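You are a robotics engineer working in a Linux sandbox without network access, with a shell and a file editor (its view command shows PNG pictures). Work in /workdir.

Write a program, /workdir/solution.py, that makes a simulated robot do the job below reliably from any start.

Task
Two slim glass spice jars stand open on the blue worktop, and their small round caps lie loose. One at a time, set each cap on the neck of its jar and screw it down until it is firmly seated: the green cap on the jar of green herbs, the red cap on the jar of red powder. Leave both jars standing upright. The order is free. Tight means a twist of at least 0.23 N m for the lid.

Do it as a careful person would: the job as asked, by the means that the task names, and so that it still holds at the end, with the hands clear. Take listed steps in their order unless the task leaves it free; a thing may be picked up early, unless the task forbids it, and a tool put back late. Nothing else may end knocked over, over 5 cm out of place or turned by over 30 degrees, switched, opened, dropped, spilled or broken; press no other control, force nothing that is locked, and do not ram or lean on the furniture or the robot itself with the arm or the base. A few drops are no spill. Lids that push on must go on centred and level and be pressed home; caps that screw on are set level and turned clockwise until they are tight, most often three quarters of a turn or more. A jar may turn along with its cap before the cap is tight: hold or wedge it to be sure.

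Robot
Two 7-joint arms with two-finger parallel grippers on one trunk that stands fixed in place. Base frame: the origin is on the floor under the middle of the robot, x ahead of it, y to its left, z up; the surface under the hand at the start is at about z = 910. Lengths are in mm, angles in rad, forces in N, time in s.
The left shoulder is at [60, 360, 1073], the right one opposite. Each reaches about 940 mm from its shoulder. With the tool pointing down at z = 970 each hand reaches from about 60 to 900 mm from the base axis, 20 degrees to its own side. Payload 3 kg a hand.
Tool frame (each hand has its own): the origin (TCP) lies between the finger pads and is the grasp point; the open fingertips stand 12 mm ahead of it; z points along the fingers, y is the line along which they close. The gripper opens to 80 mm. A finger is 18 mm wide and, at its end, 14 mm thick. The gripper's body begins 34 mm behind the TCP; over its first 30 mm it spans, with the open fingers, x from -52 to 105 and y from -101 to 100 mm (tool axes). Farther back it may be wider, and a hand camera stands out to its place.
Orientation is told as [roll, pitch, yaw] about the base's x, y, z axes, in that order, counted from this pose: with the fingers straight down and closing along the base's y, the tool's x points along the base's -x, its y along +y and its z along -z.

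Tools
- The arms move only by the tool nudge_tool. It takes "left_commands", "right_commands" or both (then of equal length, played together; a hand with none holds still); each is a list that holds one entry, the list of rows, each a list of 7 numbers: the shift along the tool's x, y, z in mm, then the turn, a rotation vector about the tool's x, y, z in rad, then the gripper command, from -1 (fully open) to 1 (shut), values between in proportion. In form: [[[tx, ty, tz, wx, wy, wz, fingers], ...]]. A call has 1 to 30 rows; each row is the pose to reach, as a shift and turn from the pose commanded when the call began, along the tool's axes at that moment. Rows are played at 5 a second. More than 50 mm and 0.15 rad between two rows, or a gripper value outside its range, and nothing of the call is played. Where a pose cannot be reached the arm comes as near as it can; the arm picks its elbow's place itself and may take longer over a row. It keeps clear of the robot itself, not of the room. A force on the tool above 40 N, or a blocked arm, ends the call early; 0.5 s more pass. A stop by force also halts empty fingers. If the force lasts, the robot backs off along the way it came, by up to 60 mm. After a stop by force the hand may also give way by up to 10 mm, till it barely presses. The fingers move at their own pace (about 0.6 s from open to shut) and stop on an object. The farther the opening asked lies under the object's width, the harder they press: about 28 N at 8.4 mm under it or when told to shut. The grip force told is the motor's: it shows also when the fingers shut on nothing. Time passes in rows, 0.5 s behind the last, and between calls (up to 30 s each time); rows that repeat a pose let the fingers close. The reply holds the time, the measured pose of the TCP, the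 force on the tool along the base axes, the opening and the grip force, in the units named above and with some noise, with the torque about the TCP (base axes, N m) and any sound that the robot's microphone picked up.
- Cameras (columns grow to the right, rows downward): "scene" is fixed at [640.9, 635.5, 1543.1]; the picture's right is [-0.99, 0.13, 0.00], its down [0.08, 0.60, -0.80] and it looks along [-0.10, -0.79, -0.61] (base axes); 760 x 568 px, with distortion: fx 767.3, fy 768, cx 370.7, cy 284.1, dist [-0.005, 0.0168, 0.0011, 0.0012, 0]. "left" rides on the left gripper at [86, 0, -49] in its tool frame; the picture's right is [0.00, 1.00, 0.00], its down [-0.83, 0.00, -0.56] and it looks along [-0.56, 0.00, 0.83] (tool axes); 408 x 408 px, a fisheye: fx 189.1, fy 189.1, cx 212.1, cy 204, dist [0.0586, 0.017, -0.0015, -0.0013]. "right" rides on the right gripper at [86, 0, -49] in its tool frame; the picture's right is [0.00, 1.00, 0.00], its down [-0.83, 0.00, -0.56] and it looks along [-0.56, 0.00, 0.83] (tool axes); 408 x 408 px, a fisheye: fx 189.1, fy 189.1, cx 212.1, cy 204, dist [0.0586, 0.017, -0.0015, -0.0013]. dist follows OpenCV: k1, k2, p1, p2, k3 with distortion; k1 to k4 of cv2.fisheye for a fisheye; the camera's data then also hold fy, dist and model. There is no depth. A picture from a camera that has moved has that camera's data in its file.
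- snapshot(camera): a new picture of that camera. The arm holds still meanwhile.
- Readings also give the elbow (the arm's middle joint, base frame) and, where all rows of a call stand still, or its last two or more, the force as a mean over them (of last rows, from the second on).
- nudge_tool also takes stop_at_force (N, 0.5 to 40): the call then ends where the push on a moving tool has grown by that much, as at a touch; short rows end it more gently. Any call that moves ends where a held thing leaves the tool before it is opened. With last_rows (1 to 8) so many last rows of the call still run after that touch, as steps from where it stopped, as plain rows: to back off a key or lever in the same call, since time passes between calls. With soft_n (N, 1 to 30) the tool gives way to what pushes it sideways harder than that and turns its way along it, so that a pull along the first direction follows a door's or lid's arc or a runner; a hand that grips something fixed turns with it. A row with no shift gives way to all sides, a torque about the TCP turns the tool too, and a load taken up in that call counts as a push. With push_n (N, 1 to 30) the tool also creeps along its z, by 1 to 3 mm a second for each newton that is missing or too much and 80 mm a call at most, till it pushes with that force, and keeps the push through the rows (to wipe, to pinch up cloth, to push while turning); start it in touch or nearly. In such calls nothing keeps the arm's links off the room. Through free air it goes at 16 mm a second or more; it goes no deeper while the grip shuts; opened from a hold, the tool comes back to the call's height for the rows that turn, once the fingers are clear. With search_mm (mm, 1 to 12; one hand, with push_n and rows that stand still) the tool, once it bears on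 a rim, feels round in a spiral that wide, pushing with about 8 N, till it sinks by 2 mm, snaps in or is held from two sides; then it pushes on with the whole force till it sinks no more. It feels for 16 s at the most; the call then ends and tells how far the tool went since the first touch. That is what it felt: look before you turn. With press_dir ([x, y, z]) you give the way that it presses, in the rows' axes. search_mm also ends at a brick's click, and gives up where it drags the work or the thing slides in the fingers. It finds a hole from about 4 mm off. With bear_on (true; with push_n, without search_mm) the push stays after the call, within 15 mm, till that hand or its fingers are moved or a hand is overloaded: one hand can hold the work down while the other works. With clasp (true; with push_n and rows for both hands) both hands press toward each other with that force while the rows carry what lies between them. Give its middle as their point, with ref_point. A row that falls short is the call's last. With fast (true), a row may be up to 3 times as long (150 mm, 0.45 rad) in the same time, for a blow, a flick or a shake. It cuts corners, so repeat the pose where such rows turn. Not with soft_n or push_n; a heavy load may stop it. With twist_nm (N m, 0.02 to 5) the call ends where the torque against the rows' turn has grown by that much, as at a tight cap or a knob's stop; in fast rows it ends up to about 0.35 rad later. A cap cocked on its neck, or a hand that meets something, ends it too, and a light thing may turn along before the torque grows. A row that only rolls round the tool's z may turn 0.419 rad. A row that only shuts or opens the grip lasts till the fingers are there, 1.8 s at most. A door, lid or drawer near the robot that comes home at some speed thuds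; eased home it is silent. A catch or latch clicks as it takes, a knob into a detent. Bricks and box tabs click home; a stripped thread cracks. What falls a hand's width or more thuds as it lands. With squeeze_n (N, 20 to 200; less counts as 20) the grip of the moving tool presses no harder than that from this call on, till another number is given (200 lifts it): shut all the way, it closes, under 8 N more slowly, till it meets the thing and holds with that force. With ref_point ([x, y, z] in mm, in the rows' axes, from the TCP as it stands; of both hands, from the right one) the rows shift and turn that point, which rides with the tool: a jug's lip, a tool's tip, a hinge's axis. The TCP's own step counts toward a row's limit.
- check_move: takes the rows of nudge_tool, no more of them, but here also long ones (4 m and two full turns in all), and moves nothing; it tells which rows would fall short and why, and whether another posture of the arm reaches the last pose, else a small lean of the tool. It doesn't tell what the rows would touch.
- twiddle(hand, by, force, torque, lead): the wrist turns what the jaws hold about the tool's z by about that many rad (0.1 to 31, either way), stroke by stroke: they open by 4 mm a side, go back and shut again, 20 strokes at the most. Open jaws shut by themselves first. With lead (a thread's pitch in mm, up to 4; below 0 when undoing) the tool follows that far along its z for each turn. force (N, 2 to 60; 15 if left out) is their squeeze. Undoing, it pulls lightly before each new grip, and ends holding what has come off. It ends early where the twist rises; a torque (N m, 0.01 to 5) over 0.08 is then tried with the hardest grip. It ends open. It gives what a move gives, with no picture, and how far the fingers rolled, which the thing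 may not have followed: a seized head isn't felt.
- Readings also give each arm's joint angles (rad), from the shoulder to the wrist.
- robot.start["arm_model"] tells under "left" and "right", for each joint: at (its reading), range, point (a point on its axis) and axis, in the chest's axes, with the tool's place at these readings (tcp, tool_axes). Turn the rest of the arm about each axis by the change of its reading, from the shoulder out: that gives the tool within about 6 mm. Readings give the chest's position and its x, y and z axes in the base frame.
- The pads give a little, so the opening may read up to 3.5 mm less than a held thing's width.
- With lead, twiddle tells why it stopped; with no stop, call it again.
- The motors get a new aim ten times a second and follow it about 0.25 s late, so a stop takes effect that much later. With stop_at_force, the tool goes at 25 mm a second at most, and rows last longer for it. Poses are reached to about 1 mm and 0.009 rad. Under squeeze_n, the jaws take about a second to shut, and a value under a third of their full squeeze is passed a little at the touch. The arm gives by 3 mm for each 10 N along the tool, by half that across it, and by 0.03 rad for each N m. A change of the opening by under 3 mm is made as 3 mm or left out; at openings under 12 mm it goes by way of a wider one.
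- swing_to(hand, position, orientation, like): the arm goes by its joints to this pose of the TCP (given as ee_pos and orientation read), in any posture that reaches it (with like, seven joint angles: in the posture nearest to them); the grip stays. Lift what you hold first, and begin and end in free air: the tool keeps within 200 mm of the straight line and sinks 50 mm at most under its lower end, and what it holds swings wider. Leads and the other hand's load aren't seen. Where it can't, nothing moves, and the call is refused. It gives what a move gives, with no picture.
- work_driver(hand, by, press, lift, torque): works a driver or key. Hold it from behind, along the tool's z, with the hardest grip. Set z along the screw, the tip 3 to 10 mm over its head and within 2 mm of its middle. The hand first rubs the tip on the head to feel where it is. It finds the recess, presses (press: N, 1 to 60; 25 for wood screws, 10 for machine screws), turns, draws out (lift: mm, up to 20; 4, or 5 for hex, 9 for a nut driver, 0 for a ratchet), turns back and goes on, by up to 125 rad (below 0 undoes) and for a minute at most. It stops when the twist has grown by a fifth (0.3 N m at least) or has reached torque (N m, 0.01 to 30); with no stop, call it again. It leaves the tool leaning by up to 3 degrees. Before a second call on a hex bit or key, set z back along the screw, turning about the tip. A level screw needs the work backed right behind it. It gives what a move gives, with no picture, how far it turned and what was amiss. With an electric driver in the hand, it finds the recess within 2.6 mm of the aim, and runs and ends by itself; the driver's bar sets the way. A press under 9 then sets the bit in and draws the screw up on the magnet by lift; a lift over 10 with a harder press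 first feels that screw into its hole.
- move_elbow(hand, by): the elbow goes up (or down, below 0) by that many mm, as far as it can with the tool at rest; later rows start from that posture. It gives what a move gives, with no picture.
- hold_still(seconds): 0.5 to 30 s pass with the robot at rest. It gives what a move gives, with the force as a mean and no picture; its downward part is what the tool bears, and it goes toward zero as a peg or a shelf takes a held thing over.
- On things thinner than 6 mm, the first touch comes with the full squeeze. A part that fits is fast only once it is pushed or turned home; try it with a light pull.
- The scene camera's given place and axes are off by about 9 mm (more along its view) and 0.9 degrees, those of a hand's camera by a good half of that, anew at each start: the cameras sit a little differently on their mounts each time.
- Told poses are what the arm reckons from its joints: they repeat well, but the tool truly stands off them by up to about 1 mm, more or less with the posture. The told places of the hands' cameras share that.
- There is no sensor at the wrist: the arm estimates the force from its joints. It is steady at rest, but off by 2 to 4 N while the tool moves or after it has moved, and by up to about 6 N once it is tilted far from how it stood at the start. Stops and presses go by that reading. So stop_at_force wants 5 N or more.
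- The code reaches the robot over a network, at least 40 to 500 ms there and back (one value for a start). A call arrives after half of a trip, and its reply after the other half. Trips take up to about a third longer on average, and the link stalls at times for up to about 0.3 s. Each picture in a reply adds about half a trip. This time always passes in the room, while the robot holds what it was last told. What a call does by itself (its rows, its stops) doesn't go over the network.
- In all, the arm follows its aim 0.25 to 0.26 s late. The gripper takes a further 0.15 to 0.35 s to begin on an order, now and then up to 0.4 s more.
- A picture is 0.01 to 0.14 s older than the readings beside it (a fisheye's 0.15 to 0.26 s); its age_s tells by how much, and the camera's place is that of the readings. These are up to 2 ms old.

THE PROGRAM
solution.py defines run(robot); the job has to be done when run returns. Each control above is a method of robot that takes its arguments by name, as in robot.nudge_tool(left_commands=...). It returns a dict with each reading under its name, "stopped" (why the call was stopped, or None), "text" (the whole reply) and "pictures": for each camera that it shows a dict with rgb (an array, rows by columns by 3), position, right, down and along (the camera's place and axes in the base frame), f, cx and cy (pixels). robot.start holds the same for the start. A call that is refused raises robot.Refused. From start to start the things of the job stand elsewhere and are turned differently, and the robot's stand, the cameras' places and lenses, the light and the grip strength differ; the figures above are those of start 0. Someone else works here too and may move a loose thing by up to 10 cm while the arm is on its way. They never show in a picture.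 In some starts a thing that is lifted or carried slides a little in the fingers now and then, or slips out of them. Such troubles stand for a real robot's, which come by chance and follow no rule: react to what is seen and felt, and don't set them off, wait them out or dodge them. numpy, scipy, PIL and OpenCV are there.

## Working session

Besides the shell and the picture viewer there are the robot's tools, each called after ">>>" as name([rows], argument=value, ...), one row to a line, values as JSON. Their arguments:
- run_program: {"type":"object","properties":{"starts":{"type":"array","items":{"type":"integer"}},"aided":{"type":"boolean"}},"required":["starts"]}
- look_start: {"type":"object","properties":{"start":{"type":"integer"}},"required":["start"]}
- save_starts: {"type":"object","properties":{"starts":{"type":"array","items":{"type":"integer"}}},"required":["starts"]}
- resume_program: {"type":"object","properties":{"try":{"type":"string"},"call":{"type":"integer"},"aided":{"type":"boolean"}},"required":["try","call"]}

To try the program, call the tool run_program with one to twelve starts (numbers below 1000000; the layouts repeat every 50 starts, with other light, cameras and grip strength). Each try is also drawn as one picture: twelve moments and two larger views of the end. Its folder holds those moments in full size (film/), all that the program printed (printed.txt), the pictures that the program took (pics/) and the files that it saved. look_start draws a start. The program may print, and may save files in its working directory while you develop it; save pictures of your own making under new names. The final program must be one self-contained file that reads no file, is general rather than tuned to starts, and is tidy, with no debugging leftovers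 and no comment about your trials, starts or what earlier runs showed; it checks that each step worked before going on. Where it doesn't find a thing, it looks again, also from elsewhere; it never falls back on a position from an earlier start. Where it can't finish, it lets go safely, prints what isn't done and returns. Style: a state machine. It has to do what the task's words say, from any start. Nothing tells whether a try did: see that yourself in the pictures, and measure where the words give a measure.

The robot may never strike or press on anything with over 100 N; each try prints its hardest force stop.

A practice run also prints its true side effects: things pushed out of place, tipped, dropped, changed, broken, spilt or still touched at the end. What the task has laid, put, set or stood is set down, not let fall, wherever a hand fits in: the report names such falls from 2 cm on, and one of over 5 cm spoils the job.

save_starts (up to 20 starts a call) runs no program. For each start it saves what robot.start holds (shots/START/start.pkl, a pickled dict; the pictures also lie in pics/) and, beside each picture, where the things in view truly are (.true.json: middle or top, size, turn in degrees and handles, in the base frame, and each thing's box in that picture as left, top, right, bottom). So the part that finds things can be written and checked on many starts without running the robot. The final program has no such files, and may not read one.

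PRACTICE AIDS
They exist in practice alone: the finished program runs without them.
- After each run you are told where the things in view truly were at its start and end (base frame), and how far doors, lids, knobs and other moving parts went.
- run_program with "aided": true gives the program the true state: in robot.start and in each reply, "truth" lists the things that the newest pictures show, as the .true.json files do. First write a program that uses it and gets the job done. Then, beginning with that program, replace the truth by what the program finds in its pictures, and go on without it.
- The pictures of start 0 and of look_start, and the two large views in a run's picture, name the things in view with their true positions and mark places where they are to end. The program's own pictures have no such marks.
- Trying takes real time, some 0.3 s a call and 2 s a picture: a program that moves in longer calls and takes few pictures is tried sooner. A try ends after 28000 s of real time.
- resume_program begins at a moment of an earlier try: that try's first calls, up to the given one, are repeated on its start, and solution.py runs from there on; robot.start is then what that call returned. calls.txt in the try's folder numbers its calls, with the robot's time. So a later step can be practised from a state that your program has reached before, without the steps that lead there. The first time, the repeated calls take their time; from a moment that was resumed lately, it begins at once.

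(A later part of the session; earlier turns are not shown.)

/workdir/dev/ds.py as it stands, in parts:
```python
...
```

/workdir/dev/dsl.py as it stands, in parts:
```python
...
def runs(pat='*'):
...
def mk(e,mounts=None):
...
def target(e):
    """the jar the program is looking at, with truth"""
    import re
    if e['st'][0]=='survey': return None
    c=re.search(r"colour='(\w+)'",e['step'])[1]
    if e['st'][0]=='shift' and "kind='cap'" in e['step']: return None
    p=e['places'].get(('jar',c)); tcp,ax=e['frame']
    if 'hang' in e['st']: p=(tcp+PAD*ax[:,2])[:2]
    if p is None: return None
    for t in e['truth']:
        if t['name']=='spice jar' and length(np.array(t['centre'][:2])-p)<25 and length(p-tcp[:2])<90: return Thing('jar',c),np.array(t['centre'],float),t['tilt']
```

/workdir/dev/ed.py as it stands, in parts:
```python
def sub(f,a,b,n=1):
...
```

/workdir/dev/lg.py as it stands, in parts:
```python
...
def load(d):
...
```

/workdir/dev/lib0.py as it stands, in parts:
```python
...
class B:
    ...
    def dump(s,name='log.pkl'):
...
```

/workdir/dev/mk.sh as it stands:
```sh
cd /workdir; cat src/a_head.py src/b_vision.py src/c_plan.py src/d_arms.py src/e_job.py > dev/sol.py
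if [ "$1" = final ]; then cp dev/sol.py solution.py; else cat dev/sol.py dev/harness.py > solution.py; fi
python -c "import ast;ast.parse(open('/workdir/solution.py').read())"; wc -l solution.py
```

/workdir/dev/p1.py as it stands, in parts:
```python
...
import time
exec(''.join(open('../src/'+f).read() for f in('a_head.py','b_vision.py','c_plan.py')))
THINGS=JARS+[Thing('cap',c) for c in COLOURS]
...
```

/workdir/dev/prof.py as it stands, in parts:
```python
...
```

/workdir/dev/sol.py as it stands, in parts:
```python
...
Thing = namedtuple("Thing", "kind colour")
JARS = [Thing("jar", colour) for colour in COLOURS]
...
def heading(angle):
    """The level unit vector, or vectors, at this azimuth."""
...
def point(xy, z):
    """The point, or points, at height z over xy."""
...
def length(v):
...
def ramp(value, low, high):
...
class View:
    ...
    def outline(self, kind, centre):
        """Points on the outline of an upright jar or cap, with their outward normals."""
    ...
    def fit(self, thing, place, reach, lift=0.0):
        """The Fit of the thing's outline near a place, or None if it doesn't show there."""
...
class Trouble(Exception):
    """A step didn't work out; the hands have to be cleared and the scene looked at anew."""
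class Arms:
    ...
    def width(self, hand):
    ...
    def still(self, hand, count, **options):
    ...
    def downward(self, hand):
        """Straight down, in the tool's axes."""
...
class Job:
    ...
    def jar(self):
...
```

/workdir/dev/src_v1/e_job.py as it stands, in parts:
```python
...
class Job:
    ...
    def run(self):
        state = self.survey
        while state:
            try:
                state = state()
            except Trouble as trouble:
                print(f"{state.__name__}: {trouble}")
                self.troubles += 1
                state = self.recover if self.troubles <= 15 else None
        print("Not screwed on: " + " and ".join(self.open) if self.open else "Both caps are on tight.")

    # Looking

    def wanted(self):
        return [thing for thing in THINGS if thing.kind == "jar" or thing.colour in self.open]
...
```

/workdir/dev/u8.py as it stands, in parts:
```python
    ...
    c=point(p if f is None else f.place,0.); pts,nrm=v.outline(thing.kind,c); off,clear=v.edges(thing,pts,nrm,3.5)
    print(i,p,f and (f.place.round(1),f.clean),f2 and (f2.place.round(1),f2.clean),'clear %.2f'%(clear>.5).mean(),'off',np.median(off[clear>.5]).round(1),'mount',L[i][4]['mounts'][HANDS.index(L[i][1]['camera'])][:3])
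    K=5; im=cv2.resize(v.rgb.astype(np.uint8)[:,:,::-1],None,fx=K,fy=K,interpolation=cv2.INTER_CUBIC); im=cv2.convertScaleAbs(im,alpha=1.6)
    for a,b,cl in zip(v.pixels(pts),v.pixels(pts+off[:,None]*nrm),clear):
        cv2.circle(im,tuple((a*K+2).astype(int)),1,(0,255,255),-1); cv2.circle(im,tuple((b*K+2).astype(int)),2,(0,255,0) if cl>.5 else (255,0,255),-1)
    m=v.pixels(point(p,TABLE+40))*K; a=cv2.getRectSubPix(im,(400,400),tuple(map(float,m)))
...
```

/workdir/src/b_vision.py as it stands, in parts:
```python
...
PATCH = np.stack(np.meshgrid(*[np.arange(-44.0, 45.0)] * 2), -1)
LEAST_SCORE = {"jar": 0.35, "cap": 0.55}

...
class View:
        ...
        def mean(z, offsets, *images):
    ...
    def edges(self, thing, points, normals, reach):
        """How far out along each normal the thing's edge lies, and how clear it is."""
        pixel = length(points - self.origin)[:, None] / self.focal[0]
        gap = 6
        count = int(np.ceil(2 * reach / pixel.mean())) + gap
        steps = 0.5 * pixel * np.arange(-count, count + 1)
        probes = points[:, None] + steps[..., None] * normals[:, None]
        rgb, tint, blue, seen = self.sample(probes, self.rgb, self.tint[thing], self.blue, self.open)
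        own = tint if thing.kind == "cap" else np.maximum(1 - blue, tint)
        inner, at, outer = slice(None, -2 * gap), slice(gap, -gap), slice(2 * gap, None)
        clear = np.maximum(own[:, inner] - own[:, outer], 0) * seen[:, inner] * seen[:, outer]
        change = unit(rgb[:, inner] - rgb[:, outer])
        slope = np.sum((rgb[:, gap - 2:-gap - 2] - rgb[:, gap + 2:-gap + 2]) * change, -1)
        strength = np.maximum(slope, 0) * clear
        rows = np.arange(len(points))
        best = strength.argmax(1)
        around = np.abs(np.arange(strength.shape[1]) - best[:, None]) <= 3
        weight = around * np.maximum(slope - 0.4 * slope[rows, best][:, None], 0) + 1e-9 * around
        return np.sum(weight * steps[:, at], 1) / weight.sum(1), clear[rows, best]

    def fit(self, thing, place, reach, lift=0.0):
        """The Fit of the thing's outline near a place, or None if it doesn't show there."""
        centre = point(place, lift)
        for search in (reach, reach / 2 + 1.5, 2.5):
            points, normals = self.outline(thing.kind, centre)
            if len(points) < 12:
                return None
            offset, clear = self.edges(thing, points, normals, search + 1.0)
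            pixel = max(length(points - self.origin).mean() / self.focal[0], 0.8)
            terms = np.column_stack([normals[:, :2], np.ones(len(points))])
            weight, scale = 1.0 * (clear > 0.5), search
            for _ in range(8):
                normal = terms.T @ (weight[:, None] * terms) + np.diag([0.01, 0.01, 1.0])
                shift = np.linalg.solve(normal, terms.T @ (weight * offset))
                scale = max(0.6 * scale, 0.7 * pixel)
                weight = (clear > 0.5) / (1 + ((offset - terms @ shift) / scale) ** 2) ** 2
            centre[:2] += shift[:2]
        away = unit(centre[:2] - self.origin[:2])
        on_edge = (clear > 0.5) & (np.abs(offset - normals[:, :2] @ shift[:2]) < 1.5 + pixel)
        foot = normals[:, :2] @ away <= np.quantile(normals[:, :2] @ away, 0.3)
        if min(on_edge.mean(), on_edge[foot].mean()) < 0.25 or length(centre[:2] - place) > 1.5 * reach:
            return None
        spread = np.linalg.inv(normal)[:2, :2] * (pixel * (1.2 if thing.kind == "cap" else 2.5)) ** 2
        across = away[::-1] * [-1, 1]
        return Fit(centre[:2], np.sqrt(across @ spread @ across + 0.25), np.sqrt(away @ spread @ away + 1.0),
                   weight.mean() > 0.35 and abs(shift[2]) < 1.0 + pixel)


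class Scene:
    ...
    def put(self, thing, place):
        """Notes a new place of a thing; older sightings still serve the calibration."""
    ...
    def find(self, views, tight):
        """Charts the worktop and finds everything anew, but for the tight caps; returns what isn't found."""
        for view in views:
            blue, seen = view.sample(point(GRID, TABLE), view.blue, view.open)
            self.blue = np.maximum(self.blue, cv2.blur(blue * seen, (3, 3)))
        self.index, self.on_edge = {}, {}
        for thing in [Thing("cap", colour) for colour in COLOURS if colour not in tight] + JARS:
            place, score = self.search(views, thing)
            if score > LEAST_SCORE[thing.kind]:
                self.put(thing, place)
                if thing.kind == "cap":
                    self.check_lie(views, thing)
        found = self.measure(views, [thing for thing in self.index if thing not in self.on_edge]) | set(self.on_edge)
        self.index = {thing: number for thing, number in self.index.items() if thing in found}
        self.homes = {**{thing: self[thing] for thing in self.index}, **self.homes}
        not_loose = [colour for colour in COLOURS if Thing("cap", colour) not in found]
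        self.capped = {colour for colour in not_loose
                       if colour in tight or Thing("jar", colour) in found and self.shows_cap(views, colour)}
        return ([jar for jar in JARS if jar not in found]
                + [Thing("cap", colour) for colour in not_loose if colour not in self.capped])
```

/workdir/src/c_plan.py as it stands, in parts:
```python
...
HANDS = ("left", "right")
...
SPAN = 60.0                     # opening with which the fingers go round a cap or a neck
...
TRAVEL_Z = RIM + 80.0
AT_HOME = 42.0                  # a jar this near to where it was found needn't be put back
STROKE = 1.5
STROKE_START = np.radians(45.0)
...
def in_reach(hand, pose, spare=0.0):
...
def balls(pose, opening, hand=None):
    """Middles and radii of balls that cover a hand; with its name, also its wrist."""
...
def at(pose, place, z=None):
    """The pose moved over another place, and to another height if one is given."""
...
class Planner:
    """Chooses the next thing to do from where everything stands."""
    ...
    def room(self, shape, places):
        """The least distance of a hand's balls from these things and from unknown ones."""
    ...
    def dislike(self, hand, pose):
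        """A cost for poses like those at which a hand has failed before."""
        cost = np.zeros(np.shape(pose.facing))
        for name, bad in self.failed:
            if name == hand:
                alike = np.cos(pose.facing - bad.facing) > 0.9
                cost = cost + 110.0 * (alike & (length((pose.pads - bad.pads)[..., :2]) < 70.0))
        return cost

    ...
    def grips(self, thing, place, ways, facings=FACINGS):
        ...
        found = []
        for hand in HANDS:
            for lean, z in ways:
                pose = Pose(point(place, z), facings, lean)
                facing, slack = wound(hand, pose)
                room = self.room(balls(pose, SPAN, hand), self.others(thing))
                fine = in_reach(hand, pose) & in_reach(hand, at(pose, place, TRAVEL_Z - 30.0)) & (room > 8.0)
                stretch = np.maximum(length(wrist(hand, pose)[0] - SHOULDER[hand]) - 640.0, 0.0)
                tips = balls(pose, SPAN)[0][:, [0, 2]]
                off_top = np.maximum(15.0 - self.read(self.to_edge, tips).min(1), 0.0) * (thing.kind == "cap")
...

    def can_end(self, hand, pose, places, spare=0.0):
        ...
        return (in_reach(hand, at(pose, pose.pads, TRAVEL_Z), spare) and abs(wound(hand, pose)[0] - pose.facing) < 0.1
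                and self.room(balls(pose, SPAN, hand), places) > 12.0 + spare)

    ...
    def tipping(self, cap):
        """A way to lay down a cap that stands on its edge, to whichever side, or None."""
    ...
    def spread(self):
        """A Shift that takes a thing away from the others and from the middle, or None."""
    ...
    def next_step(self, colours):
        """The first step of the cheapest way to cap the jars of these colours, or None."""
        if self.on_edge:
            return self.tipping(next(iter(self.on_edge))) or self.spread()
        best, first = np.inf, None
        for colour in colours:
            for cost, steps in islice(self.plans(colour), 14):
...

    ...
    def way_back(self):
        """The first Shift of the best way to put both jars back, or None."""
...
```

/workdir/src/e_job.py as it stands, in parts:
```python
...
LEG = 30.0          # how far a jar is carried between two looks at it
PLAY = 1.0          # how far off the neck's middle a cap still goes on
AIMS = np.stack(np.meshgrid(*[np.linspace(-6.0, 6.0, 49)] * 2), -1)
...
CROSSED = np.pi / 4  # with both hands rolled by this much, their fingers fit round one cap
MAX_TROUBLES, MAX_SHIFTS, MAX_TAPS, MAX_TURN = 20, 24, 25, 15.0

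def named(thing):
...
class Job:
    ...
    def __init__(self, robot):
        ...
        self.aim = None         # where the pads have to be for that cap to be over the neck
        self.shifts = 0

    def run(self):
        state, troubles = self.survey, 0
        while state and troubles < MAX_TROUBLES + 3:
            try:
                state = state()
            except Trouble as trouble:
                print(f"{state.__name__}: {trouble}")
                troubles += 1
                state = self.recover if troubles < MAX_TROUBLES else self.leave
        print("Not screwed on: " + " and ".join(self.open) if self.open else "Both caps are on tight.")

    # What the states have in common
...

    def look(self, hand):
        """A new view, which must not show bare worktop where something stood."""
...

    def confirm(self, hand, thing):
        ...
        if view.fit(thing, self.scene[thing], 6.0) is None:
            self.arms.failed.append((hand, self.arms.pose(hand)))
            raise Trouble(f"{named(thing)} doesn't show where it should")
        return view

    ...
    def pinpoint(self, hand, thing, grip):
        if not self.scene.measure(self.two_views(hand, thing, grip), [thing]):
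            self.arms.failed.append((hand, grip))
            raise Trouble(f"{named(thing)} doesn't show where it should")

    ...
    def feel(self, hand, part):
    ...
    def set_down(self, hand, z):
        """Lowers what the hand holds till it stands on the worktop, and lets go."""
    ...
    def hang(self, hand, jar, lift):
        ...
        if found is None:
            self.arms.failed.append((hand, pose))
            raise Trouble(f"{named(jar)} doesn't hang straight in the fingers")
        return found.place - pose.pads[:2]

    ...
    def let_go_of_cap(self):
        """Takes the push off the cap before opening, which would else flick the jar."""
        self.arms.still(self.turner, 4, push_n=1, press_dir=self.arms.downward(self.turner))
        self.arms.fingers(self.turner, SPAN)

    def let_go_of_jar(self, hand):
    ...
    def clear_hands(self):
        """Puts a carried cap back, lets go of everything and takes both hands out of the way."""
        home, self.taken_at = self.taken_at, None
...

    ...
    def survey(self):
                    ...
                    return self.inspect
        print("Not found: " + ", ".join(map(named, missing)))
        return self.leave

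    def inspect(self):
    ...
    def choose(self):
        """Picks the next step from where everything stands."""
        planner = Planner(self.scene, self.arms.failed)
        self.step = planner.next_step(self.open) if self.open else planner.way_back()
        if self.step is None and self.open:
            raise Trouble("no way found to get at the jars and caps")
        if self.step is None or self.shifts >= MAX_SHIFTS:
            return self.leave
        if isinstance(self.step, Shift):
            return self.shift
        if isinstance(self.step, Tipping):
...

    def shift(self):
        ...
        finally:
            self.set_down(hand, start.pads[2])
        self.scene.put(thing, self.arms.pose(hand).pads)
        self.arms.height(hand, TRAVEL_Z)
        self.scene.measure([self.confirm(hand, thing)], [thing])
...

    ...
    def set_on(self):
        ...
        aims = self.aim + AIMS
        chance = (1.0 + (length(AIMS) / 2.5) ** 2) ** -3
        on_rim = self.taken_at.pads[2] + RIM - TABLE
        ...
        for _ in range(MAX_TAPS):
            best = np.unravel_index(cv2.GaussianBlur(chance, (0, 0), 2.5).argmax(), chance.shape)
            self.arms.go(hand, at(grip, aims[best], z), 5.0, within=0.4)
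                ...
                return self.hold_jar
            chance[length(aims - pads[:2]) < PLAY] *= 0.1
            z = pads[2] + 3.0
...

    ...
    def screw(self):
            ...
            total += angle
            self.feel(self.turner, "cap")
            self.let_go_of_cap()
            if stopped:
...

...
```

```bash
cd /workdir/dev; sed -i 's/if n<21 or not os.path.exists(d+.\/log.pkl.): continue/if n<21 or not os.path.exists(d+"\/log.pkl") or os.path.exists("\/workdir\/dev\/ds\/%s.pkl"%os.path.basename(d)) or n in (36,37,39,40,41): continue/' ds.py; python ds.py; sed -i "s/if e\['st'\]\[0\]=='survey': return None/if e['st'][0] in('survey','inspect') or 'colour' not in e['step']: return None/" dsl.py; sh mk.sh; time python q2.py
```

```text
035_start13 63; 035_start23 46; 035_start24 24; 035_start25 41; 035_start26 30; 035_start27 58; 035_start28 50; 035_start29 56; 035_start30 42; 035_start31 83; 035_start32 60; 035_start34 38; 038_start20 217; 038_start24 22; 038_start3 22; 038_start33 30; 038_start36 22; 038_start53 22; 038_start70 22; 038_start74 22; 042_start3 94; 042_start33 171; 042_start35 106; 042_start36 41; 042_start37 151; 042_start7 254; 1340 solution.py
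high 647 miss 29 false 0 clean 583 across [0.49 1.55 3.84] along [-3.96 -2.85 -0.79  1.88  3.23]
take 125 miss 3 false 0 clean 120 across [0.42 1.37 1.7 ] along [-3.42 -2.89 -0.37  1.9   3.56]
hang 607 miss 3 false 0 clean 603 across [0.48 1.4  2.45] along [-4.37 -2.98 -0.38  2.24  3.57]
side 279 miss 2 false 5 clean 262 across [0.58 1.86 5.39] along [-7.06 -5.89 -2.03  2.44  5.41]
{'025_start6': 2, '027_start16': 1, '030_start13': 4, '030_start18': 2, '030_start66': 1, '035_start26': 1, '035_start34': 1, '038_start33': 2, '042_start33': 22, '042_start37': 1}
real	0m21.232s
user	0m20.335s
sys	0m0.863s
```

```bash
cd /workdir/dev; cat > /tmp/e.py <<'E'
from ed import sub
sub('b_vision.py','''        """How far out along each normal the thing's edge lies, and how clear it is."""''','''        """How far out along each normal the thing's edge lies, and its worth: less where no worktop is behind a jar."""''')
sub('b_vision.py','''        clear = np.maximum(own[:, inner] - own[:, outer], 0) * seen[:, inner] * seen[:, outer]
''','''        clear = np.maximum(own[:, inner] - own[:, outer], 0)
        vague = (clear.max(1) < 0.5) & (thing.kind == "jar")
        contrast = ramp(length(np.log((rgb[:, inner] + 3.0) / (rgb[:, outer] + 3.0))), 0.2, 0.6)
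        clear = np.where(vague[:, None], contrast * own[:, inner], clear) * seen[:, inner] * seen[:, outer]
''')
sub('b_vision.py','''/ weight.sum(1), clear[rows, best]''','''/ weight.sum(1), (clear[rows, best] > 0.5) * np.where(vague, 0.5, 1.0)''')
sub('b_vision.py','offset, clear = self.edges','offset, worth = self.edges')
sub('b_vision.py','weight, scale = 1.0 * (clear > 0.5), search','weight, scale = worth, search')
sub('b_vision.py','weight = (clear > 0.5) / (1 +','weight = worth / (1 +')
sub('b_vision.py','''on_edge = (clear > 0.5) & (np.abs''','''matched = worth * (np.abs''')
sub('b_vision.py','''if min(on_edge.mean(), on_edge[foot].mean()) < 0.25 or''','''if min(np.mean(matched == 1.0), matched[foot].mean()) < 0.25 or''')
E
PYTHONPATH=. python /tmp/e.py; sh mk.sh; python q2.py; sed -i 's/clear>.5/clear>0/g; s/if cl>.5 else (255,0,255)/if cl>.5 else (255,128,0) if cl else (255,0,255)/' u8.py; python u8.py 042_start33 jar,red 17 19 36 38
```

```text
1343 solution.py
high 647 miss 0 false 26 clean 639 across [0.47 1.46 3.84] along [-4.8  -2.95 -0.76  1.86  3.23]
take 125 miss 3 false 1 clean 120 across [0.42 1.37 1.7 ] along [-3.42 -2.45 -0.36  1.9   3.56]
hang 607 miss 2 false 0 clean 603 across [0.48 1.4  2.45] along [-4.37 -3.04 -0.38  2.24  3.57]
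side 279 miss 3 false 14 clean 266 across [0.57 1.8  4.89] along [-7.06 -5.89 -2.03  2.44  5.41]
{'027_start8': 1, '030_start13': 3, '030_start18': 2, '035_start26': 1, '042_start37': 1}
17 [ 525.6 -252.2] (array([ 526.8, -252. ]), np.True_) (array([ 526.8, -252. ]), np.True_) clear 1.00 off -0.4 mount [ 3.2  3.9 -3. ]
19 [ 525.6 -252.2] (array([ 526.7, -251.1]), np.True_) (array([ 526.7, -251.1]), np.True_) clear 1.00 off 0.2 mount [ 3.2  3.9 -3. ]
36 [ 524.6 -251.9] (array([ 526.6, -252.3]), np.True_) (array([ 526.6, -252.3]), np.True_) clear 1.00 off -0.3 mount [ 2.8  4.1 -3.5]
38 [ 524.6 -251.9] (array([ 526.4, -250.9]), np.True_) (array([ 526.4, -250.9]), np.True_) clear 0.98 off 0.3 mount [ 2.8  4.1 -3.5]
```

```bash
cd /workdir/dev; cat > u9.py <<'E'
from dsl import *
import sol
rng=np.random.default_rng(0); out=[]
for name,E in runs():
    for e in E:
        t=target(e)
        if not t or t[2]>1: continue
        jar,c,_=t; v=mk(e); lift=c[2]-960
        if len(v.outline('jar',point(c,lift))[0])<12: continue
        kind='hang' if 'hang' in e['st'] else 'side' if e['frame'][1][2,2]>-.3 else 'take' if 'take' in e['st'] else 'high'
        for fake in (0,1,1):
            p=c[:2]+(rng.uniform(10,25)*heading(rng.uniform(0,6.3))[:2] if fake else rng.normal(0,1.2,2))
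            sol.DBG=None; g=v.fit(jar,p,6.,lift)
            if sol.DBG is not None:
                res,worth,foot,pixel,centre=sol.DBG
                if length(centre-p)>9: continue
                wrong=length(centre-c[:2])>(5 if fake else 8)
                if fake and not wrong: continue
                out.append((name,e['i'],kind,fake,res,worth,foot,pixel))
pickle.dump(out,open('/tmp/u9.pkl','wb'))
E
sed -i 's/^        if min(np.mean(matched == 1.0)/        globals()["DBG"]=(offset - normals[:, :2] @ shift[:2],worth,foot,pixel,centre[:2].copy())\n&/' sol.py; python u9.py; cat > u10.py <<'E'
import pickle,numpy as np
from collections import Counter
D=pickle.load(open('/tmp/u9.pkl','rb'))
for tol,wv in ((9,0),(9,.5),(1.5,.5),(1.,.5),(.7,.5),(1.5,.35),(1.,.35),(9,.3)):
    C=Counter()
    for name,i,kind,fake,res,worth,foot,pixel in D:
        m=(worth==1)*(abs(res)<1.5+pixel); mv=(worth==.5)*(abs(res)<min(tol*pixel,1.5+pixel))*wv
        ok=min(m.mean(),(m+mv)[foot].mean())>=.25
        if ok==bool(fake): C[kind,'false' if fake else 'miss']+=1
    print(tol,wv,sorted(C.items()))
E
python u10.py
```

```text
9 0 [(('hang', 'miss'), 3), (('high', 'false'), 1), (('high', 'miss'), 28), (('side', 'false'), 2), (('side', 'miss'), 2), (('take', 'miss'), 3)]
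9 0.5 [(('hang', 'false'), 10), (('hang', 'miss'), 3), (('high', 'false'), 51), (('side', 'false'), 13), (('side', 'miss'), 2), (('take', 'false'), 6), (('take', 'miss'), 3)]
1.5 0.5 [(('hang', 'false'), 2), (('hang', 'miss'), 3), (('high', 'false'), 47), (('side', 'false'), 10), (('side', 'miss'), 2), (('take', 'false'), 3), (('take', 'miss'), 3)]
1.0 0.5 [(('hang', 'miss'), 3), (('high', 'false'), 27), (('side', 'false'), 3), (('side', 'miss'), 2), (('take', 'false'), 1), (('take', 'miss'), 3)]
0.7 0.5 [(('hang', 'miss'), 3), (('high', 'false'), 14), (('side', 'false'), 3), (('side', 'miss'), 2), (('take', 'miss'), 3)]
1.5 0.35 [(('hang', 'miss'), 3), (('high', 'false'), 12), (('side', 'false'), 4), (('side', 'miss'), 2), (('take', 'miss'), 3)]
1.0 0.35 [(('hang', 'miss'), 3), (('high', 'false'), 7), (('side', 'false'), 3), (('side', 'miss'), 2), (('take', 'miss'), 3)]
9 0.3 [(('hang', 'miss'), 3), (('high', 'false'), 20), (('side', 'false'), 8), (('side', 'miss'), 2), (('take', 'miss'), 3)]
```

```bash
cd /workdir/dev; cat > /tmp/e.py <<'E'
from ed import sub
sub('b_vision.py','np.where(vague, 0.5, 1.0)','np.where(vague, 0.35, 1.0)')
sub('b_vision.py','''shift[:2]) < 1.5 + pixel)''','''shift[:2]) < pixel + 1.5 * (worth == 1.0))''')
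E
PYTHONPATH=. python /tmp/e.py; sh mk.sh; python q2.py; for s in 3 35 36 37; do echo == $s; python u5.py 042_start$s; done; python u5.py 042_start7 100 200
```

```text
1343 solution.py
high 647 miss 0 false 2 clean 634 across [0.47 1.46 3.84] along [-4.74 -2.9  -0.76  1.86  3.23]
take 125 miss 3 false 0 clean 120 across [0.42 1.37 1.7 ] along [-3.42 -2.8  -0.37  1.9   3.56]
hang 607 miss 3 false 0 clean 603 across [0.48 1.4  2.45] along [-4.37 -2.98 -0.4   2.24  3.57]
side 279 miss 3 false 6 clean 265 across [0.57 1.81 4.8 ] along [-7.06 -5.89 -2.03  2.44  5.41]
{'027_start8': 1, '030_start13': 4, '030_start18': 2, '035_start26': 1, '042_start37': 1}
== 3
 |0 start [0: 467,-180,919/0] [0: 467,20,919/0] |1 survey |16 fetch_cap |20 recover |21 survey |36 fetch_cap |54 set_on [55: 507,-162,919/180] |57 recover |60 survey |74 fetch_cap |87 recover |90 survey |104 fetch_cap |118 turn_over |134 recover [137: 620,71,928/0] [138: 621,70,919/0] |143 survey |157 fetch_cap |175 set_on [176: 555,-54,1019/0] [177: 834,-31,925/16] |178 recover [178: 843,-37,919/0] |181 survey |196 shift [204: 843,-37,924/0] [205: 816,-40,925/0] [206: 792,-44,924/0] [207: 765,-48,924/0] [208: 739,-50,924/0] [209: 719,-52,924/0] [210: 697,-54,924/0] [211: 676,-55,924/0] [212: 676,-55,919/0] |216 fetch_cap |232 set_on [234: 547,-54,1007/0] |235 recover |237 survey |251 hold_jar |258 recover |261 survey |276 hold_jar |286 screw |313 release [316: 546,-54,1004/0] |322 fetch_cap |339 set_on [341: 490,-267,1008/0] |343 hold_jar |353 screw [370: 489,-268,1005/0] |379 release
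== 35
 |0 start [0: 465,-180,919/0] [0: 465,20,919/0] |1 survey |16 fetch_cap |18 recover |19 survey |33 fetch_cap |43 recover |45 survey |59 fetch_cap |75 set_on [76: 553,-293,1019/1] [77: 557,-297,1012/42] |78 recover |80 survey |101 hold_jar |110 screw [116: 556,-296,1012/39] [117: 545,-297,1012/40] [121: 550,-292,1011/28] |122 recover [127: 556,-284,1013/22] |131 survey |152 shift |171 fetch_cap |188 set_on [189: 696,-53,1019/1] [190: 846,17,919/0] |191 recover |195 survey |217 shift [226: 846,17,924/0] [227: 828,35,923/1] [228: 811,55,924/0] [229: 794,73,924/0] [230: 776,92,924/0] [231: 758,110,925/0] [232: 741,130,924/0] [233: 718,116,925/0] [234: 694,101,924/0] [235: 672,87,923/0] [236: 649,72,925/0] [237: 626,59,924/0] [238: 625,59,919/0] |242 fetch_cap |258 set_on [260: 689,-57,1013/20] |261 recover |264 survey |285 hold_jar |292 recover |295 survey |316 hold_jar |325 screw [331: 689,-54,1008/0] [342: 690,-54,1005/0] |351 release |360 hold_jar |367 screw [373: 557,-281,1008/1] [385: 557,-282,1005/0] |394 release
== 36
 |0 start [0: 570,-14,919/0] [0: 570,-214,919/0] |1 survey |16 fetch_cap |31 recover |35 survey |49 fetch_cap |68 set_on |71 recover |74 survey |120 leave
== 37
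 |0 start [0: 620,208,919/0] [0: 620,8,919/0] |1 survey |16 shift |50 fetch_cap |63 recover |65 survey |79 fetch_cap |95 set_on [96: 678,-197,1019/0] [97: 677,-192,1012/40] |98 recover |100 survey |114 shift |134 fetch_cap |150 set_on [151: 698,177,1007/0] |153 recover |156 survey |170 hold_jar |177 recover |180 survey |195 hold_jar |205 screw [228: 701,177,1005/1] |231 release |239 hold_jar |246 screw [251: 676,-198,1012/34] |252 recover <254 nd): the force on the tool passed its limit at 40 > [257: 654,50,931/97] [258: 610,136,930/90] [259: 538,251,930/90] |261 survey |275 inspect |281 lay_flat [290: 540,251,930/139] [291: 536,248,919/180] |292 recover |295 survey |309 shift |337 fetch_cap |352 turn_over |368 recover [370: 590,100,928/0] [371: 591,100,919/0] |375 survey |389 fetch_cap |408 set_on [409: 683,-27,1019/0] [410: 757,-286,919/0] |411 recover |413 survey |427 fetch_cap |443 set_on [445: 681,-20,1019/0] [476: 681,-23,1019/0] [483: 681,-19,1019/0] [486: 679,-23,1019/0] [490: 683,-20,1019/0] [494: 678,-20,1019/0] [502: 682,-23,1019/0] [510: 682,-18,1019/0] [518: 678,-18,1019/0] [522: 682,-18,1019/0] [525: 678,-21,1019/0] [529: 684,-21,1019/0] [533: 679,-23,1019/0] [537: 682,-24,1019/0] |539 recover [541: 757,-286,929/0] [542: 757,-286,919/0] |546 survey |560 fetch_cap |576 set_on [578: 680,-20,1008/1] |580 hold_jar |589 screw [604: 680,-21,1005/0] |614 release |622 shift [630: 682,-20,1009/1] [631: 706,-4,1011/1] [633: 728,11,1010/1] [635: 751,27,1010/1] [637: 774,42,1010/1] [639: 773,42,1005/1] |643 leave
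 |100 fetch_cap |112 set_on [113: 517,-61,919/0] [113: 458,-376,930/90] [114: 403,-626,930/90] |115 recover |119 survey |140 inspect |144 shift |190 recover |192 survey
```

```bash
cd /workdir/dev; python lg.py 042_start37 246 260 | cut -c1-220; cat > u11.py <<'E'
from lg import *
np.set_printoptions(precision=1)
L=load(sys.argv[1]); jar=None
for i,(n,k,r,st,ex) in enumerate(L):
    if st[:1]==['set_on'] and k.get('stop_at_force') and int(sys.argv[2])<=i<int(sys.argv[3]):
        h='left' if 'left_commands' in k else 'right'; tcp=np.array(r[h+'_ee_pos'])
        T=[t for t in r['truth'] if t['name'] in('lid','spice jar') and np.hypot(*(np.array(t['centre'][:2])-tcp[:2]))<20]
        print(i,tcp,np.round(r[h+'_ft_force']),[(t['name'][:3],t['centre'],t.get('tilt')) for t in T])
E
python u11.py 042_start37 443 580
```

```text
   STEP Capping(colour='red', hand=None, grip=None, holder='left', bearing=(4.974188368183839))
246 screw/travel/go r t453 [ 512.5 -311.7 1146.8] F [-1.  0.  0.] w 60.1   
247 screw/travel/go r t456 [ 681.3 -202.8 1094. ] F [-2. -1. -0.] w 60.1   
248 screw/go r t458 [ 681.6 -201.6 1041.5] F [ 0.  0. -1.] w 60.1   
249 screw/go r t460 [ 681.4 -201.9 1023.5] F [-0.  1.  0.] w 60.1   
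250 screw/go r t461 [ 681.5 -202.  1016. ] F [-0.  1. -0.] w 60.1   
251 screw/grip/fingers r t462 [ 681.1 -200.3 1017.5] F [2. 4. 2.] w 41.2  spi[678,-203,960] lid[676,-198,1012]/34 
252 recover/clear_hands/let_go_of_jar/fingers l t464 [ 679.  -197.1  966.9] F [ 2. -1.  2.] w 79.8  spi[678,-205,960] lid[676,-199,1012]/34 
253 recover/clear_hands/let_go_of_jar l t465 [ 662.9 -145.9  967. ] F [ 3. -2.  4.] w 79.8   
254 recover/clear_hands/height l t467 [ 663.6 -143.1 1078.6] F [-2.  3. -1.] w 79.6 row 4 (left hand): the force on the tool passed its limit at 40  spi[688,-201,977]/7 lid[681,-195,1030]/32 
255 recover/clear_hands/park/travel/go l t470 [ 496.7  141.6 1139.2] F [ 1. -2.  2.] w 79.8  spi[685,-207,960] lid[680,-197,1031]/32 
256 recover/clear_hands/park/travel/go l t473 [ 330.6  430.2 1202.7] F [ 1. -3.  1.] w 79.8   
257 recover/clear_hands/fingers r t474 [ 684.8 -199.5 1037.2] F [-0.  0. -0.] w 60.1  lid[654,50,931]/97 
258 recover/clear_hands/park/travel/height r t474 [ 684.4 -200.2 1062.8] F [ 0.  0. -1.] w 60.1  lid[610,136,930]/90 
259 recover/clear_hands/park/travel/go r t478 [ 499.8 -320.  1136.2] F [-1. -1.  0.] w 60.1  lid[538,251,930]/90 
445 [ 680.9  -19.8 1023.8] [-1.  0.  0.] [('spi', [679.0, -21.0, 960.0], 0), ('lid', [681.0, -20.0, 1019.0], 0)]
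449 [ 680.2  -20.6 1023.7] [-1.  0.  0.] [('spi', [679.0, -21.0, 960.0], 0), ('lid', [680.0, -21.0, 1019.0], 0)]
453 [ 682.1  -20.8 1023.6] [-0. -1.  1.] [('spi', [679.0, -21.0, 960.0], 0), ('lid', [682.0, -21.0, 1019.0], 0)]
457 [ 679.4  -19.3 1023.6] [-1.  0. -0.] [('spi', [679.0, -21.0, 960.0], 0), ('lid', [679.0, -20.0, 1019.0], 0)]
460 [ 680.7  -21.4 1023.7] [-1.  1.  1.] [('spi', [679.0, -21.0, 960.0], 0), ('lid', [681.0, -22.0, 1019.0], 0)]
464 [ 682.3  -18.7 1023.7] [-1.  2.  0.] [('spi', [679.0, -21.0, 960.0], 0), ('lid', [682.0, -20.0, 1019.0], 0)]
468 [ 680.4  -17.6 1023.6] [-1.  1.  0.] [('spi', [679.0, -21.0, 960.0], 0), ('lid', [680.0, -18.0, 1019.0], 0)]
472 [ 678.6  -21.3 1023.7] [-1.  0.  0.] [('spi', [679.0, -21.0, 960.0], 0), ('lid', [679.0, -22.0, 1019.0], 0)]
476 [ 681.4  -22.2 1023.6] [-1.  1.  0.] [('spi', [679.0, -21.0, 960.0], 0), ('lid', [681.0, -23.0, 1019.0], 0)]
480 [ 683.3  -20.8 1023.6] [-1.  1.  0.] [('spi', [679.0, -20.0, 960.0], 0), ('lid', [683.0, -21.0, 1019.0], 0)]
483 [ 680.9  -19.  1023.7] [-1.  1.  0.] [('spi', [679.0, -21.0, 960.0], 0), ('lid', [681.0, -19.0, 1019.0], 0)]
486 [ 679.3  -22.1 1023.5] [-1.  1.  1.] [('spi', [679.0, -20.0, 960.0], 0), ('lid', [679.0, -23.0, 1019.0], 0)]
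490 [ 682.8  -19.9 1023.7] [-1.  1.  1.] [('spi', [679.0, -20.0, 960.0], 0), ('lid', [683.0, -20.0, 1019.0], 0)]
494 [ 678.2  -19.7 1023.6] [-2.  1.  1.] [('spi', [679.0, -21.0, 960.0], 0), ('lid', [678.0, -20.0, 1019.0], 0)]
498 [ 679.6  -17.5 1023.7] [-1.  0.  1.] [('spi', [679.0, -21.0, 960.0], 0), ('lid', [679.0, -18.0, 1019.0], 0)]
502 [ 682.5  -22.5 1023.9] [-1. -1.  1.] [('spi', [679.0, -20.0, 960.0], 0), ('lid', [682.0, -23.0, 1019.0], 0)]
506 [ 680.5  -23.1 1023.6] [-1. -1.  1.] [('spi', [679.0, -20.0, 960.0], 0), ('lid', [680.0, -24.0, 1019.0], 0)]
510 [ 682.5  -16.7 1023.7] [-1.  0.  1.] [('spi', [679.0, -20.0, 960.0], 0), ('lid', [682.0, -18.0, 1019.0], 0)]
514 [ 683.5  -18.7 1023.8] [-1.  0.  1.] [('spi', [679.0, -20.0, 960.0], 0), ('lid', [684.0, -19.0, 1019.0], 0)]
518 [ 678.7  -17.7 1023.6] [-1. -0.  1.] [('spi', [679.0, -20.0, 960.0], 0), ('lid', [678.0, -18.0, 1019.0], 0)]
522 [ 682.2  -17.8 1023.7] [-1.  0.  1.] [('spi', [679.0, -20.0, 960.0], 0), ('lid', [682.0, -18.0, 1019.0], 0)]
525 [ 677.7  -20.7 1023.8] [-1. -0.  0.] [('spi', [679.0, -20.0, 960.0], 0), ('lid', [678.0, -21.0, 1019.0], 0)]
529 [ 683.6  -20.7 1023.7] [-2. -0. -0.] [('spi', [679.0, -20.0, 960.0], 0), ('lid', [684.0, -21.0, 1019.0], 0)]
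533 [ 678.6  -22.8 1023.7] [-1. -0. -1.] [('spi', [679.0, -20.0, 960.0], 0), ('lid', [679.0, -23.0, 1019.0], 0)]
537 [ 682.6  -23.6 1023.6] [-1. -0.  0.] [('spi', [679.0, -20.0, 960.0], 0), ('lid', [682.0, -24.0, 1019.0], 0)]
578 [ 679.8  -19.5 1012.3] [ 0. -0. -0.] [('spi', [680.0, -21.0, 960.0], 0), ('lid', [680.0, -20.0, 1008.0], 1)]
```

```bash
cd /workdir/dev; cat > u12.py <<'E'
from lg import *
import glob,os
S=[]
for d in sorted(glob.glob('../runs/0[2-9]*')):
    n=os.path.basename(d)
    if not os.path.exists(d+'/log.pkl') or int(n[:3])<27: continue
    L=load(n); cur=[]
    for i,(name,k,r,st,ex) in enumerate(L+[('x',{},{},['x'],{})]):
        if st[:1]==['set_on']:
            if k.get('stop_at_force') and (n[:3]!='042' or st[1]=='set_on'):
                h='left' if 'left_commands' in k else 'right'; cur.append((*r[h+'_ee_pos'],r[h+'_orientation'][2]))
        elif cur: S.append((n,np.array(cur),st[0]=='hold_jar')); cur=[]
pickle.dump(S,open('/tmp/taps.pkl','wb'))
E
python u12.py; cat > u13.py <<'E'
import pickle,numpy as np
np.set_printoptions(precision=1,suppress=True,linewidth=200)
S=pickle.load(open('/tmp/taps.pkl','rb')); print(len(S),np.bincount([len(c) for _,c,ok in S]),[(n,len(c)) for n,c,ok in S if not ok])
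G=np.stack(np.meshgrid(*[np.arange(-7,7.01,.1)]*2),-1); R=np.linalg.norm(G,axis=-1)
for soft in (.1,.2,.35):
  for rad in (.6,.75,.9,1.05,1.2,1.4):
    row=[]
    like=[]
    for n,c,ok in S:
        p=np.ones(R.shape)
        for j,t in enumerate(c):
            hit=1/(1+np.exp(np.clip((np.linalg.norm(G-(t[:2]-c[0,:2]),axis=-1)-rad)/soft,-30,30))); p*=hit if ok and j==len(c)-1 else 1-hit
        like.append(p)
    like=np.array(like)
    for sc in (1.2,1.6,2.,2.5,3.):
        prior=(1+(R/sc)**2)**-3; prior/=prior.sum(); row.append(np.log((like*prior).sum((1,2))).sum())
    print(soft,rad,np.array(row))
E
python u13.py
```

```text
66 [ 0 40  6  4  6  1  1  1  4  0  0  0  0  0  0  0  1  0  0  0  0  0  0  0  0  2] [('035_start29', 25), ('042_start37', 25)]
0.1 0.6 [-120.8 -132.6 -146.2 -163.1 -178.7]
0.1 0.75 [-105.8 -115.1 -127.1 -142.6 -157.3]
0.1 0.9 [ -99.5 -105.3 -114.9 -128.4 -141.9]
0.1 1.05 [ -98.7 -100.5 -107.4 -118.8 -130.9]
0.1 1.2 [-100.6  -98.7 -103.1 -112.2 -122.8]
0.1 1.4 [-105.5  -99.3 -100.4 -106.6 -115.1]
0.2 0.6 [-117.3 -127.8 -140.1 -155.6 -170.3]
0.2 0.75 [-105.9 -114.2 -125.1 -139.3 -153.1]
0.2 0.9 [-100.  -105.6 -114.6 -127.2 -139.8]
0.2 1.05 [ -98.5 -100.9 -107.6 -118.3 -129.8]
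0.2 1.2 [ -99.6  -98.8 -103.2 -112.  -122.1]
0.2 1.4 [-103.5  -98.7 -100.2 -106.4 -114.6]
0.35 0.6 [-111.9 -120.5 -130.6 -143.8 -156.6]
0.35 0.75 [-104.8 -111.7 -120.6 -132.7 -144.7]
0.35 0.9 [-100.7 -105.6 -113.  -123.8 -134.8]
0.35 1.05 [ -99.2 -101.7 -107.5 -116.8 -126.8]
0.35 1.2 [ -99.6  -99.7 -103.7 -111.4 -120.3]
0.35 1.4 [-102.3  -99.  -100.7 -106.3 -113.7]
```

```bash
cd /workdir/dev; cat > u14.py <<'E'
import numpy as np,cv2
A=np.stack(np.meshgrid(*[np.linspace(-6.0, 6.0, 49)] * 2), -1); ln=lambda v:np.linalg.norm(v,axis=-1)
def trial(rng,sc,miss,blur):
    c=rng.standard_t(4,2)*.95; rad=rng.uniform(.6,1.3); ch=(1+(ln(A)/sc)**2)**-3
    for n in range(1,61):
        b=np.unravel_index(cv2.GaussianBlur(ch,(0,0),blur).argmax(),ch.shape); p=A[b]+rng.normal(0,.3,2)
        if ln(p-c)<rad: return n
        ch*=miss(ln(A-p))
    return 61
ramp=lambda v,a,b:np.clip((v-a)/(b-a),0,1)
for name,sc,miss,blur in [('now',2.5,lambda d:np.where(d<1,.1,1),2.5),('a',1.8,lambda d:np.where(d<1,.1,1),2.5),('b',2.,lambda d:.02+.98*ramp(d,.5,1.3),2.),('c',2.5,lambda d:.02+.98*ramp(d,.5,1.3),2.),('d',2.5,lambda d:.03+.97*ramp(d,.5,1.2),1.5),('e',2.5,lambda d:.05+.95*ramp(d,.6,1.2),2.),('f',3.,lambda d:.02+.98*ramp(d,.5,1.2),2.)]:
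    rng=np.random.default_rng(0); N=np.array([trial(np.random.default_rng(i),sc,miss,blur) for i in range(2500)]); print(name,N.mean().round(2),[(N>k).mean() for k in (1,8,15,25,40)])
E
python u14.py
```

```text
now 8.45 [np.float64(0.6856), np.float64(0.236), np.float64(0.1456), np.float64(0.0884), np.float64(0.0548)]
a 7.76 [np.float64(0.6856), np.float64(0.228), np.float64(0.1312), np.float64(0.0716), np.float64(0.0424)]
b 7.54 [np.float64(0.6856), np.float64(0.2308), np.float64(0.1244), np.float64(0.0696), np.float64(0.0368)]
c 7.77 [np.float64(0.6856), np.float64(0.2308), np.float64(0.1312), np.float64(0.076), np.float64(0.0424)]
d 7.79 [np.float64(0.6856), np.float64(0.2296), np.float64(0.1288), np.float64(0.0768), np.float64(0.044)]
e 7.74 [np.float64(0.6856), np.float64(0.2308), np.float64(0.1276), np.float64(0.0756), np.float64(0.0424)]
f 8.13 [np.float64(0.6856), np.float64(0.2348), np.float64(0.1336), np.float64(0.0828), np.float64(0.0512)]
```

```bash
cd /workdir/dev; cat > /tmp/e.py <<'E'
from ed import sub
# tap search
sub('e_job.py','(length(AIMS) / 2.5)','(length(AIMS) / 2.0)')
sub('e_job.py','cv2.GaussianBlur(chance, (0, 0), 2.5)','cv2.GaussianBlur(chance, (0, 0), 2.0)')
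sub('e_job.py','chance[length(aims - pads[:2]) < PLAY] *= 0.1','chance *= 0.02 + ramp(length(aims - pads[:2]), *PLAY)')
sub('e_job.py',"PLAY = 1.0          # how far off the neck's middle a cap still goes on","PLAY = (0.5, 1.3)   # how far off the neck's middle a cap goes on surely, and at most")
sub('e_job.py','MAX_TROUBLES, MAX_SHIFTS, MAX_TAPS, MAX_TURN = 20, 24, 25, 15.0','MAX_TROUBLES, MAX_DEAD_ENDS, MAX_SHIFTS, MAX_TAPS, MAX_TURN = 25, 3, 30, 30, 15.0')
# order of letting go
sub('e_job.py','''        for hand in HANDS:
            pose = self.arms.pose(hand)
            if pose.lean < -1.0''','''        for hand in sorted(HANDS, key=lambda hand: self.arms.pose(hand).lean < -1.0):
            pose = self.arms.pose(hand)
            if pose.lean < -1.0''')
sub('e_job.py','''        """Puts a carried cap back, lets go of everything and takes both hands out of the way."""''','''        """Puts a carried cap back, lets go of everything and takes both hands away, one that holds a jar last."""''')
sub('e_job.py','''        self.arms.still(self.turner, 4, push_n=1, press_dir=self.arms.downward(self.turner))
''','''        self.arms.still(self.turner, 4, push_n=1, press_dir=self.arms.downward(self.turner))
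        self.feel(self.turner, "cap")
''')
sub('e_job.py','''            self.feel(self.turner, "cap")
            self.let_go_of_cap()''','''            self.let_go_of_cap()''')
# giving up
sub('e_job.py','''        self.shifts = 0

''','''        self.shifts = self.troubles = self.dead_ends = 0

''')
sub('e_job.py','''        state, troubles = self.survey, 0
        while state and troubles < MAX_TROUBLES + 3:
            try:
                state = state()
            except Trouble as trouble:
                print(f"{state.__name__}: {trouble}")
                troubles += 1
                state = self.recover if troubles < MAX_TROUBLES else self.leave
        print("Not screwed on: " + " and ".join(self.open) if self.open else "Both caps are on tight.")
''','''        state = self.survey
        while state and self.troubles < MAX_TROUBLES + 3:
            try:
                state = state()
            except Trouble as trouble:
                print(f"{state.__name__}: {trouble}")
                self.troubles += 1
                state = self.recover if self.troubles < MAX_TROUBLES else self.leave
        undone = [f"the {colour} cap isn't screwed on" for colour in self.open]
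        undone += [f"{named(jar)} isn't back in its place" for jar in JARS
                   if jar in self.scene.index and length(self.scene[jar] - self.scene.homes[jar]) > 50.0]
        print("Not done: " + "; ".join(undone) if undone else "Both caps are on tight.")
''')
sub('e_job.py','''        print("Not found: " + ", ".join(map(named, missing)))
        return self.leave
''','''        print("Not found: " + ", ".join(map(named, missing)))
        return self.leave if set(missing) & set(JARS) else self.inspect
''')
sub('e_job.py','''        planner = Planner(self.scene, self.arms.failed)
        self.step = planner.next_step(self.open) if self.open else planner.way_back()
        if self.step is None and self.open:
            raise Trouble("no way found to get at the jars and caps")
''','''        planner = Planner(self.scene, self.arms.failed)
        to_do = [colour for colour in self.open if self.dead_ends < MAX_DEAD_ENDS
                 and (colour in self.scene.capped or Thing("cap", colour) in self.scene.index)]
        self.step = planner.next_step(to_do) if to_do else planner.way_back()
        if self.step is None and to_do:
            self.dead_ends += 1
            raise Trouble("no way found to get at the jars and caps")
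''')
sub('c_plan.py','''        if self.on_edge:
            return self.tipping(next(iter(self.on_edge))) or self.spread()
        best, first = np.inf, None
''','''        for step in filter(None, map(self.tipping, self.on_edge)):
            return step
        colours = [colour for colour in colours if Thing("cap", colour) not in self.on_edge]
        best, first = np.inf, None
''')
# failures change the plan
sub('c_plan.py','''        """A cost for poses like those at which a hand has failed before."""''','''        """A cost for poses like those at which a hand has failed before; twice rules a grip out."""''')
sub('c_plan.py','cost = cost + 110.0 * (alike','cost = cost + FAILURE * (alike')
sub('c_plan.py','''STROKE = 1.5''','''FAILURE = 110.0                 # what a pose costs for each failure at one like it
STROKE = 1.5''')
sub('c_plan.py','''                fine = in_reach(hand, pose) & in_reach(hand, at(pose, place, TRAVEL_Z - 30.0)) & (room > 8.0)
''','''                fine = in_reach(hand, pose) & in_reach(hand, at(pose, place, TRAVEL_Z - 30.0)) & (room > 8.0)
                fine &= self.dislike(hand, pose) <= FAILURE
''')
sub('c_plan.py','''and self.room(balls(pose, SPAN, hand), places) > 12.0 + spare)''','''and self.room(balls(pose, SPAN, hand), places) > 12.0 + spare and self.dislike(hand, pose) <= FAILURE)''')
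sub('e_job.py','''            self.arms.failed.append((hand, grip))
            raise Trouble(f"{named(thing)} doesn't show where it should")''','''            self.fail(hand, f"{named(thing)} doesn't show where it should")''')
sub('e_job.py','''            self.arms.failed.append((hand, self.arms.pose(hand)))
            raise Trouble(f"{named(thing)} doesn't show where it should")''','''            self.fail(hand, f"{named(thing)} doesn't show where it should")''')
sub('e_job.py','''            self.arms.failed.append((hand, pose))
            raise Trouble(f"{named(jar)} doesn't hang straight in the fingers")''','''            self.fail(hand, f"{named(jar)} doesn't hang straight in the fingers")''')
sub('e_job.py','''            self.arms.failed.append((hand, self.arms.pose(hand)))
        self.feel(hand, part)
''','''            self.fail(hand, f"the {hand} hand didn't get hold of the {part}: its opening is {self.arms.width(hand):.1f}")
''')
sub('e_job.py','''    def look(self, hand):''','''    def fail(self, hand, reason):
        """Gives up a step, and notes the hand's pose so that the next plan prefers another."""
        self.arms.failed.append((hand, self.arms.pose(hand)))
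        raise Trouble(reason)

    def look(self, hand):''')
# a jar that someone else has moved stays there
sub('b_vision.py','''        self.index, self.on_edge = {}, {}
''','''        before = {thing: self[thing] for thing in self.index}
        self.index, self.on_edge = {}, {}
''')
sub('b_vision.py','''        self.homes = {**{thing: self[thing] for thing in self.index}, **self.homes}
''','''        for thing in found:
            if thing not in self.homes or length(self[thing] - before.get(thing, self[thing])) > MOVED:
                self.homes[thing] = self[thing]
''')
sub('b_vision.py','''LEAST_SCORE =''','''MOVED = 40.0    # a thing found this far from where it was left has been moved by someone else, and has a new home
LEAST_SCORE =''')
sub('e_job.py','''            self.set_down(hand, start.pads[2])
        self.scene.put(thing, self.arms.pose(hand).pads)
''','''            self.set_down(hand, start.pads[2])
            self.scene.put(thing, self.arms.pose(hand).pads)
''')
E
PYTHONPATH=. python /tmp/e.py; sh mk.sh; cat p1.py | head -40
```

```text
1357 solution.py
from data import *
import time
exec(''.join(open('../src/'+f).read() for f in('a_head.py','b_vision.py','c_plan.py')))
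THINGS=JARS+[Thing('cap',c) for c in COLOURS]
np.set_printoptions(precision=0,suppress=True,linewidth=220)
def layout(i):
    s=pickle.load(open(f'../shots/{i}/start.pkl','rb')); th={}; dial=None
    for f in glob.glob(f'../shots/{i}/pics/*.true.json'):
        for t in json.load(open(f))['things']:
            if t['name'] in('lid','spice jar'): th[tuple(t['centre'])]=t
            if t['name']=='cooker oven dial': dial=t['centre']
    V=[('s',h,s['pictures'][h],s) for h in('left','right')]
    T=name(V,th); P={t:T[t.colour,t.kind][:2].astype(float) for t in THINGS}
    if dial is None: dial=[min(P[THINGS[2]][0]-22,548),292]
    return P,dial
def blue(P,dial):
    e=dial[0]-35
    b=(GRID[...,0]>e)&(GRID[...,0]<e+570)&(GRID[...,1]<dial[1]-50)
    b&=length(GRID-[e-36,-730])>120
    b&=length(GRID-((P[THINGS[2]]+P[THINGS[3]])/2+[430,-420]))>70
    return b.astype(np.float32)
class Fake:
    def __init__(s,P,B): s.index=dict(P); s.blue=B; s.capped=set(); s.homes=dict(P)
    def __getitem__(s,t): return s.index[t]
def play(P,B,rng):
    S=Fake(P,B); todo=list(COLOURS); out=[]; tm=0; nj=nc=0
    for n in range(14):
        t0=time.time(); pl=Planner(S,[]); st=pl.next_step(todo) if todo else pl.way_back(); tm=max(tm,time.time()-t0)
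        if st is None: out.append('NONE' if todo else 'END %d %d'%tuple(length(S[t]-P[t]) for t in THINGS[:2])); break
        if isinstance(st,Capping):
            out.append(f'CAP {st.colour[0]} {st.hand[0]}{np.degrees(st.grip.facing):.0f} b{np.degrees(st.bearing):.0f}'); todo.remove(st.colour); del S.index[Thing('cap',st.colour)]; S.capped=S.capped|{st.colour}
        else:
            nj+=st.thing.kind=='jar'; nc+=st.thing.kind=='cap'
            out.append(f'{part_of(st.thing,S.capped)} {st.thing.colour[0]} {st.hand[0]}{np.degrees(st.grip.facing):.0f}/{np.degrees(st.grip.lean):.0f} >{np.array(st.path).ravel()} ={length(st.path[-1]-P[st.thing]):.0f}'); S.index[st.thing]=st.path[-1]+rng.normal(0,1.5,2)
    else: out.append('LOOP')
    return out,tm,nj,nc
if __name__=='__main__':
    rng=np.random.default_rng(0); J=C=0
    for i in range(40):
        P,dial=layout(i); out,tm,nj,nc=play(P,blue(P,dial),rng); J+=nj; C+=nc; print(i,f'{tm:.1f}',' | '.join(out).replace('.','').replace('  ',' '))
```

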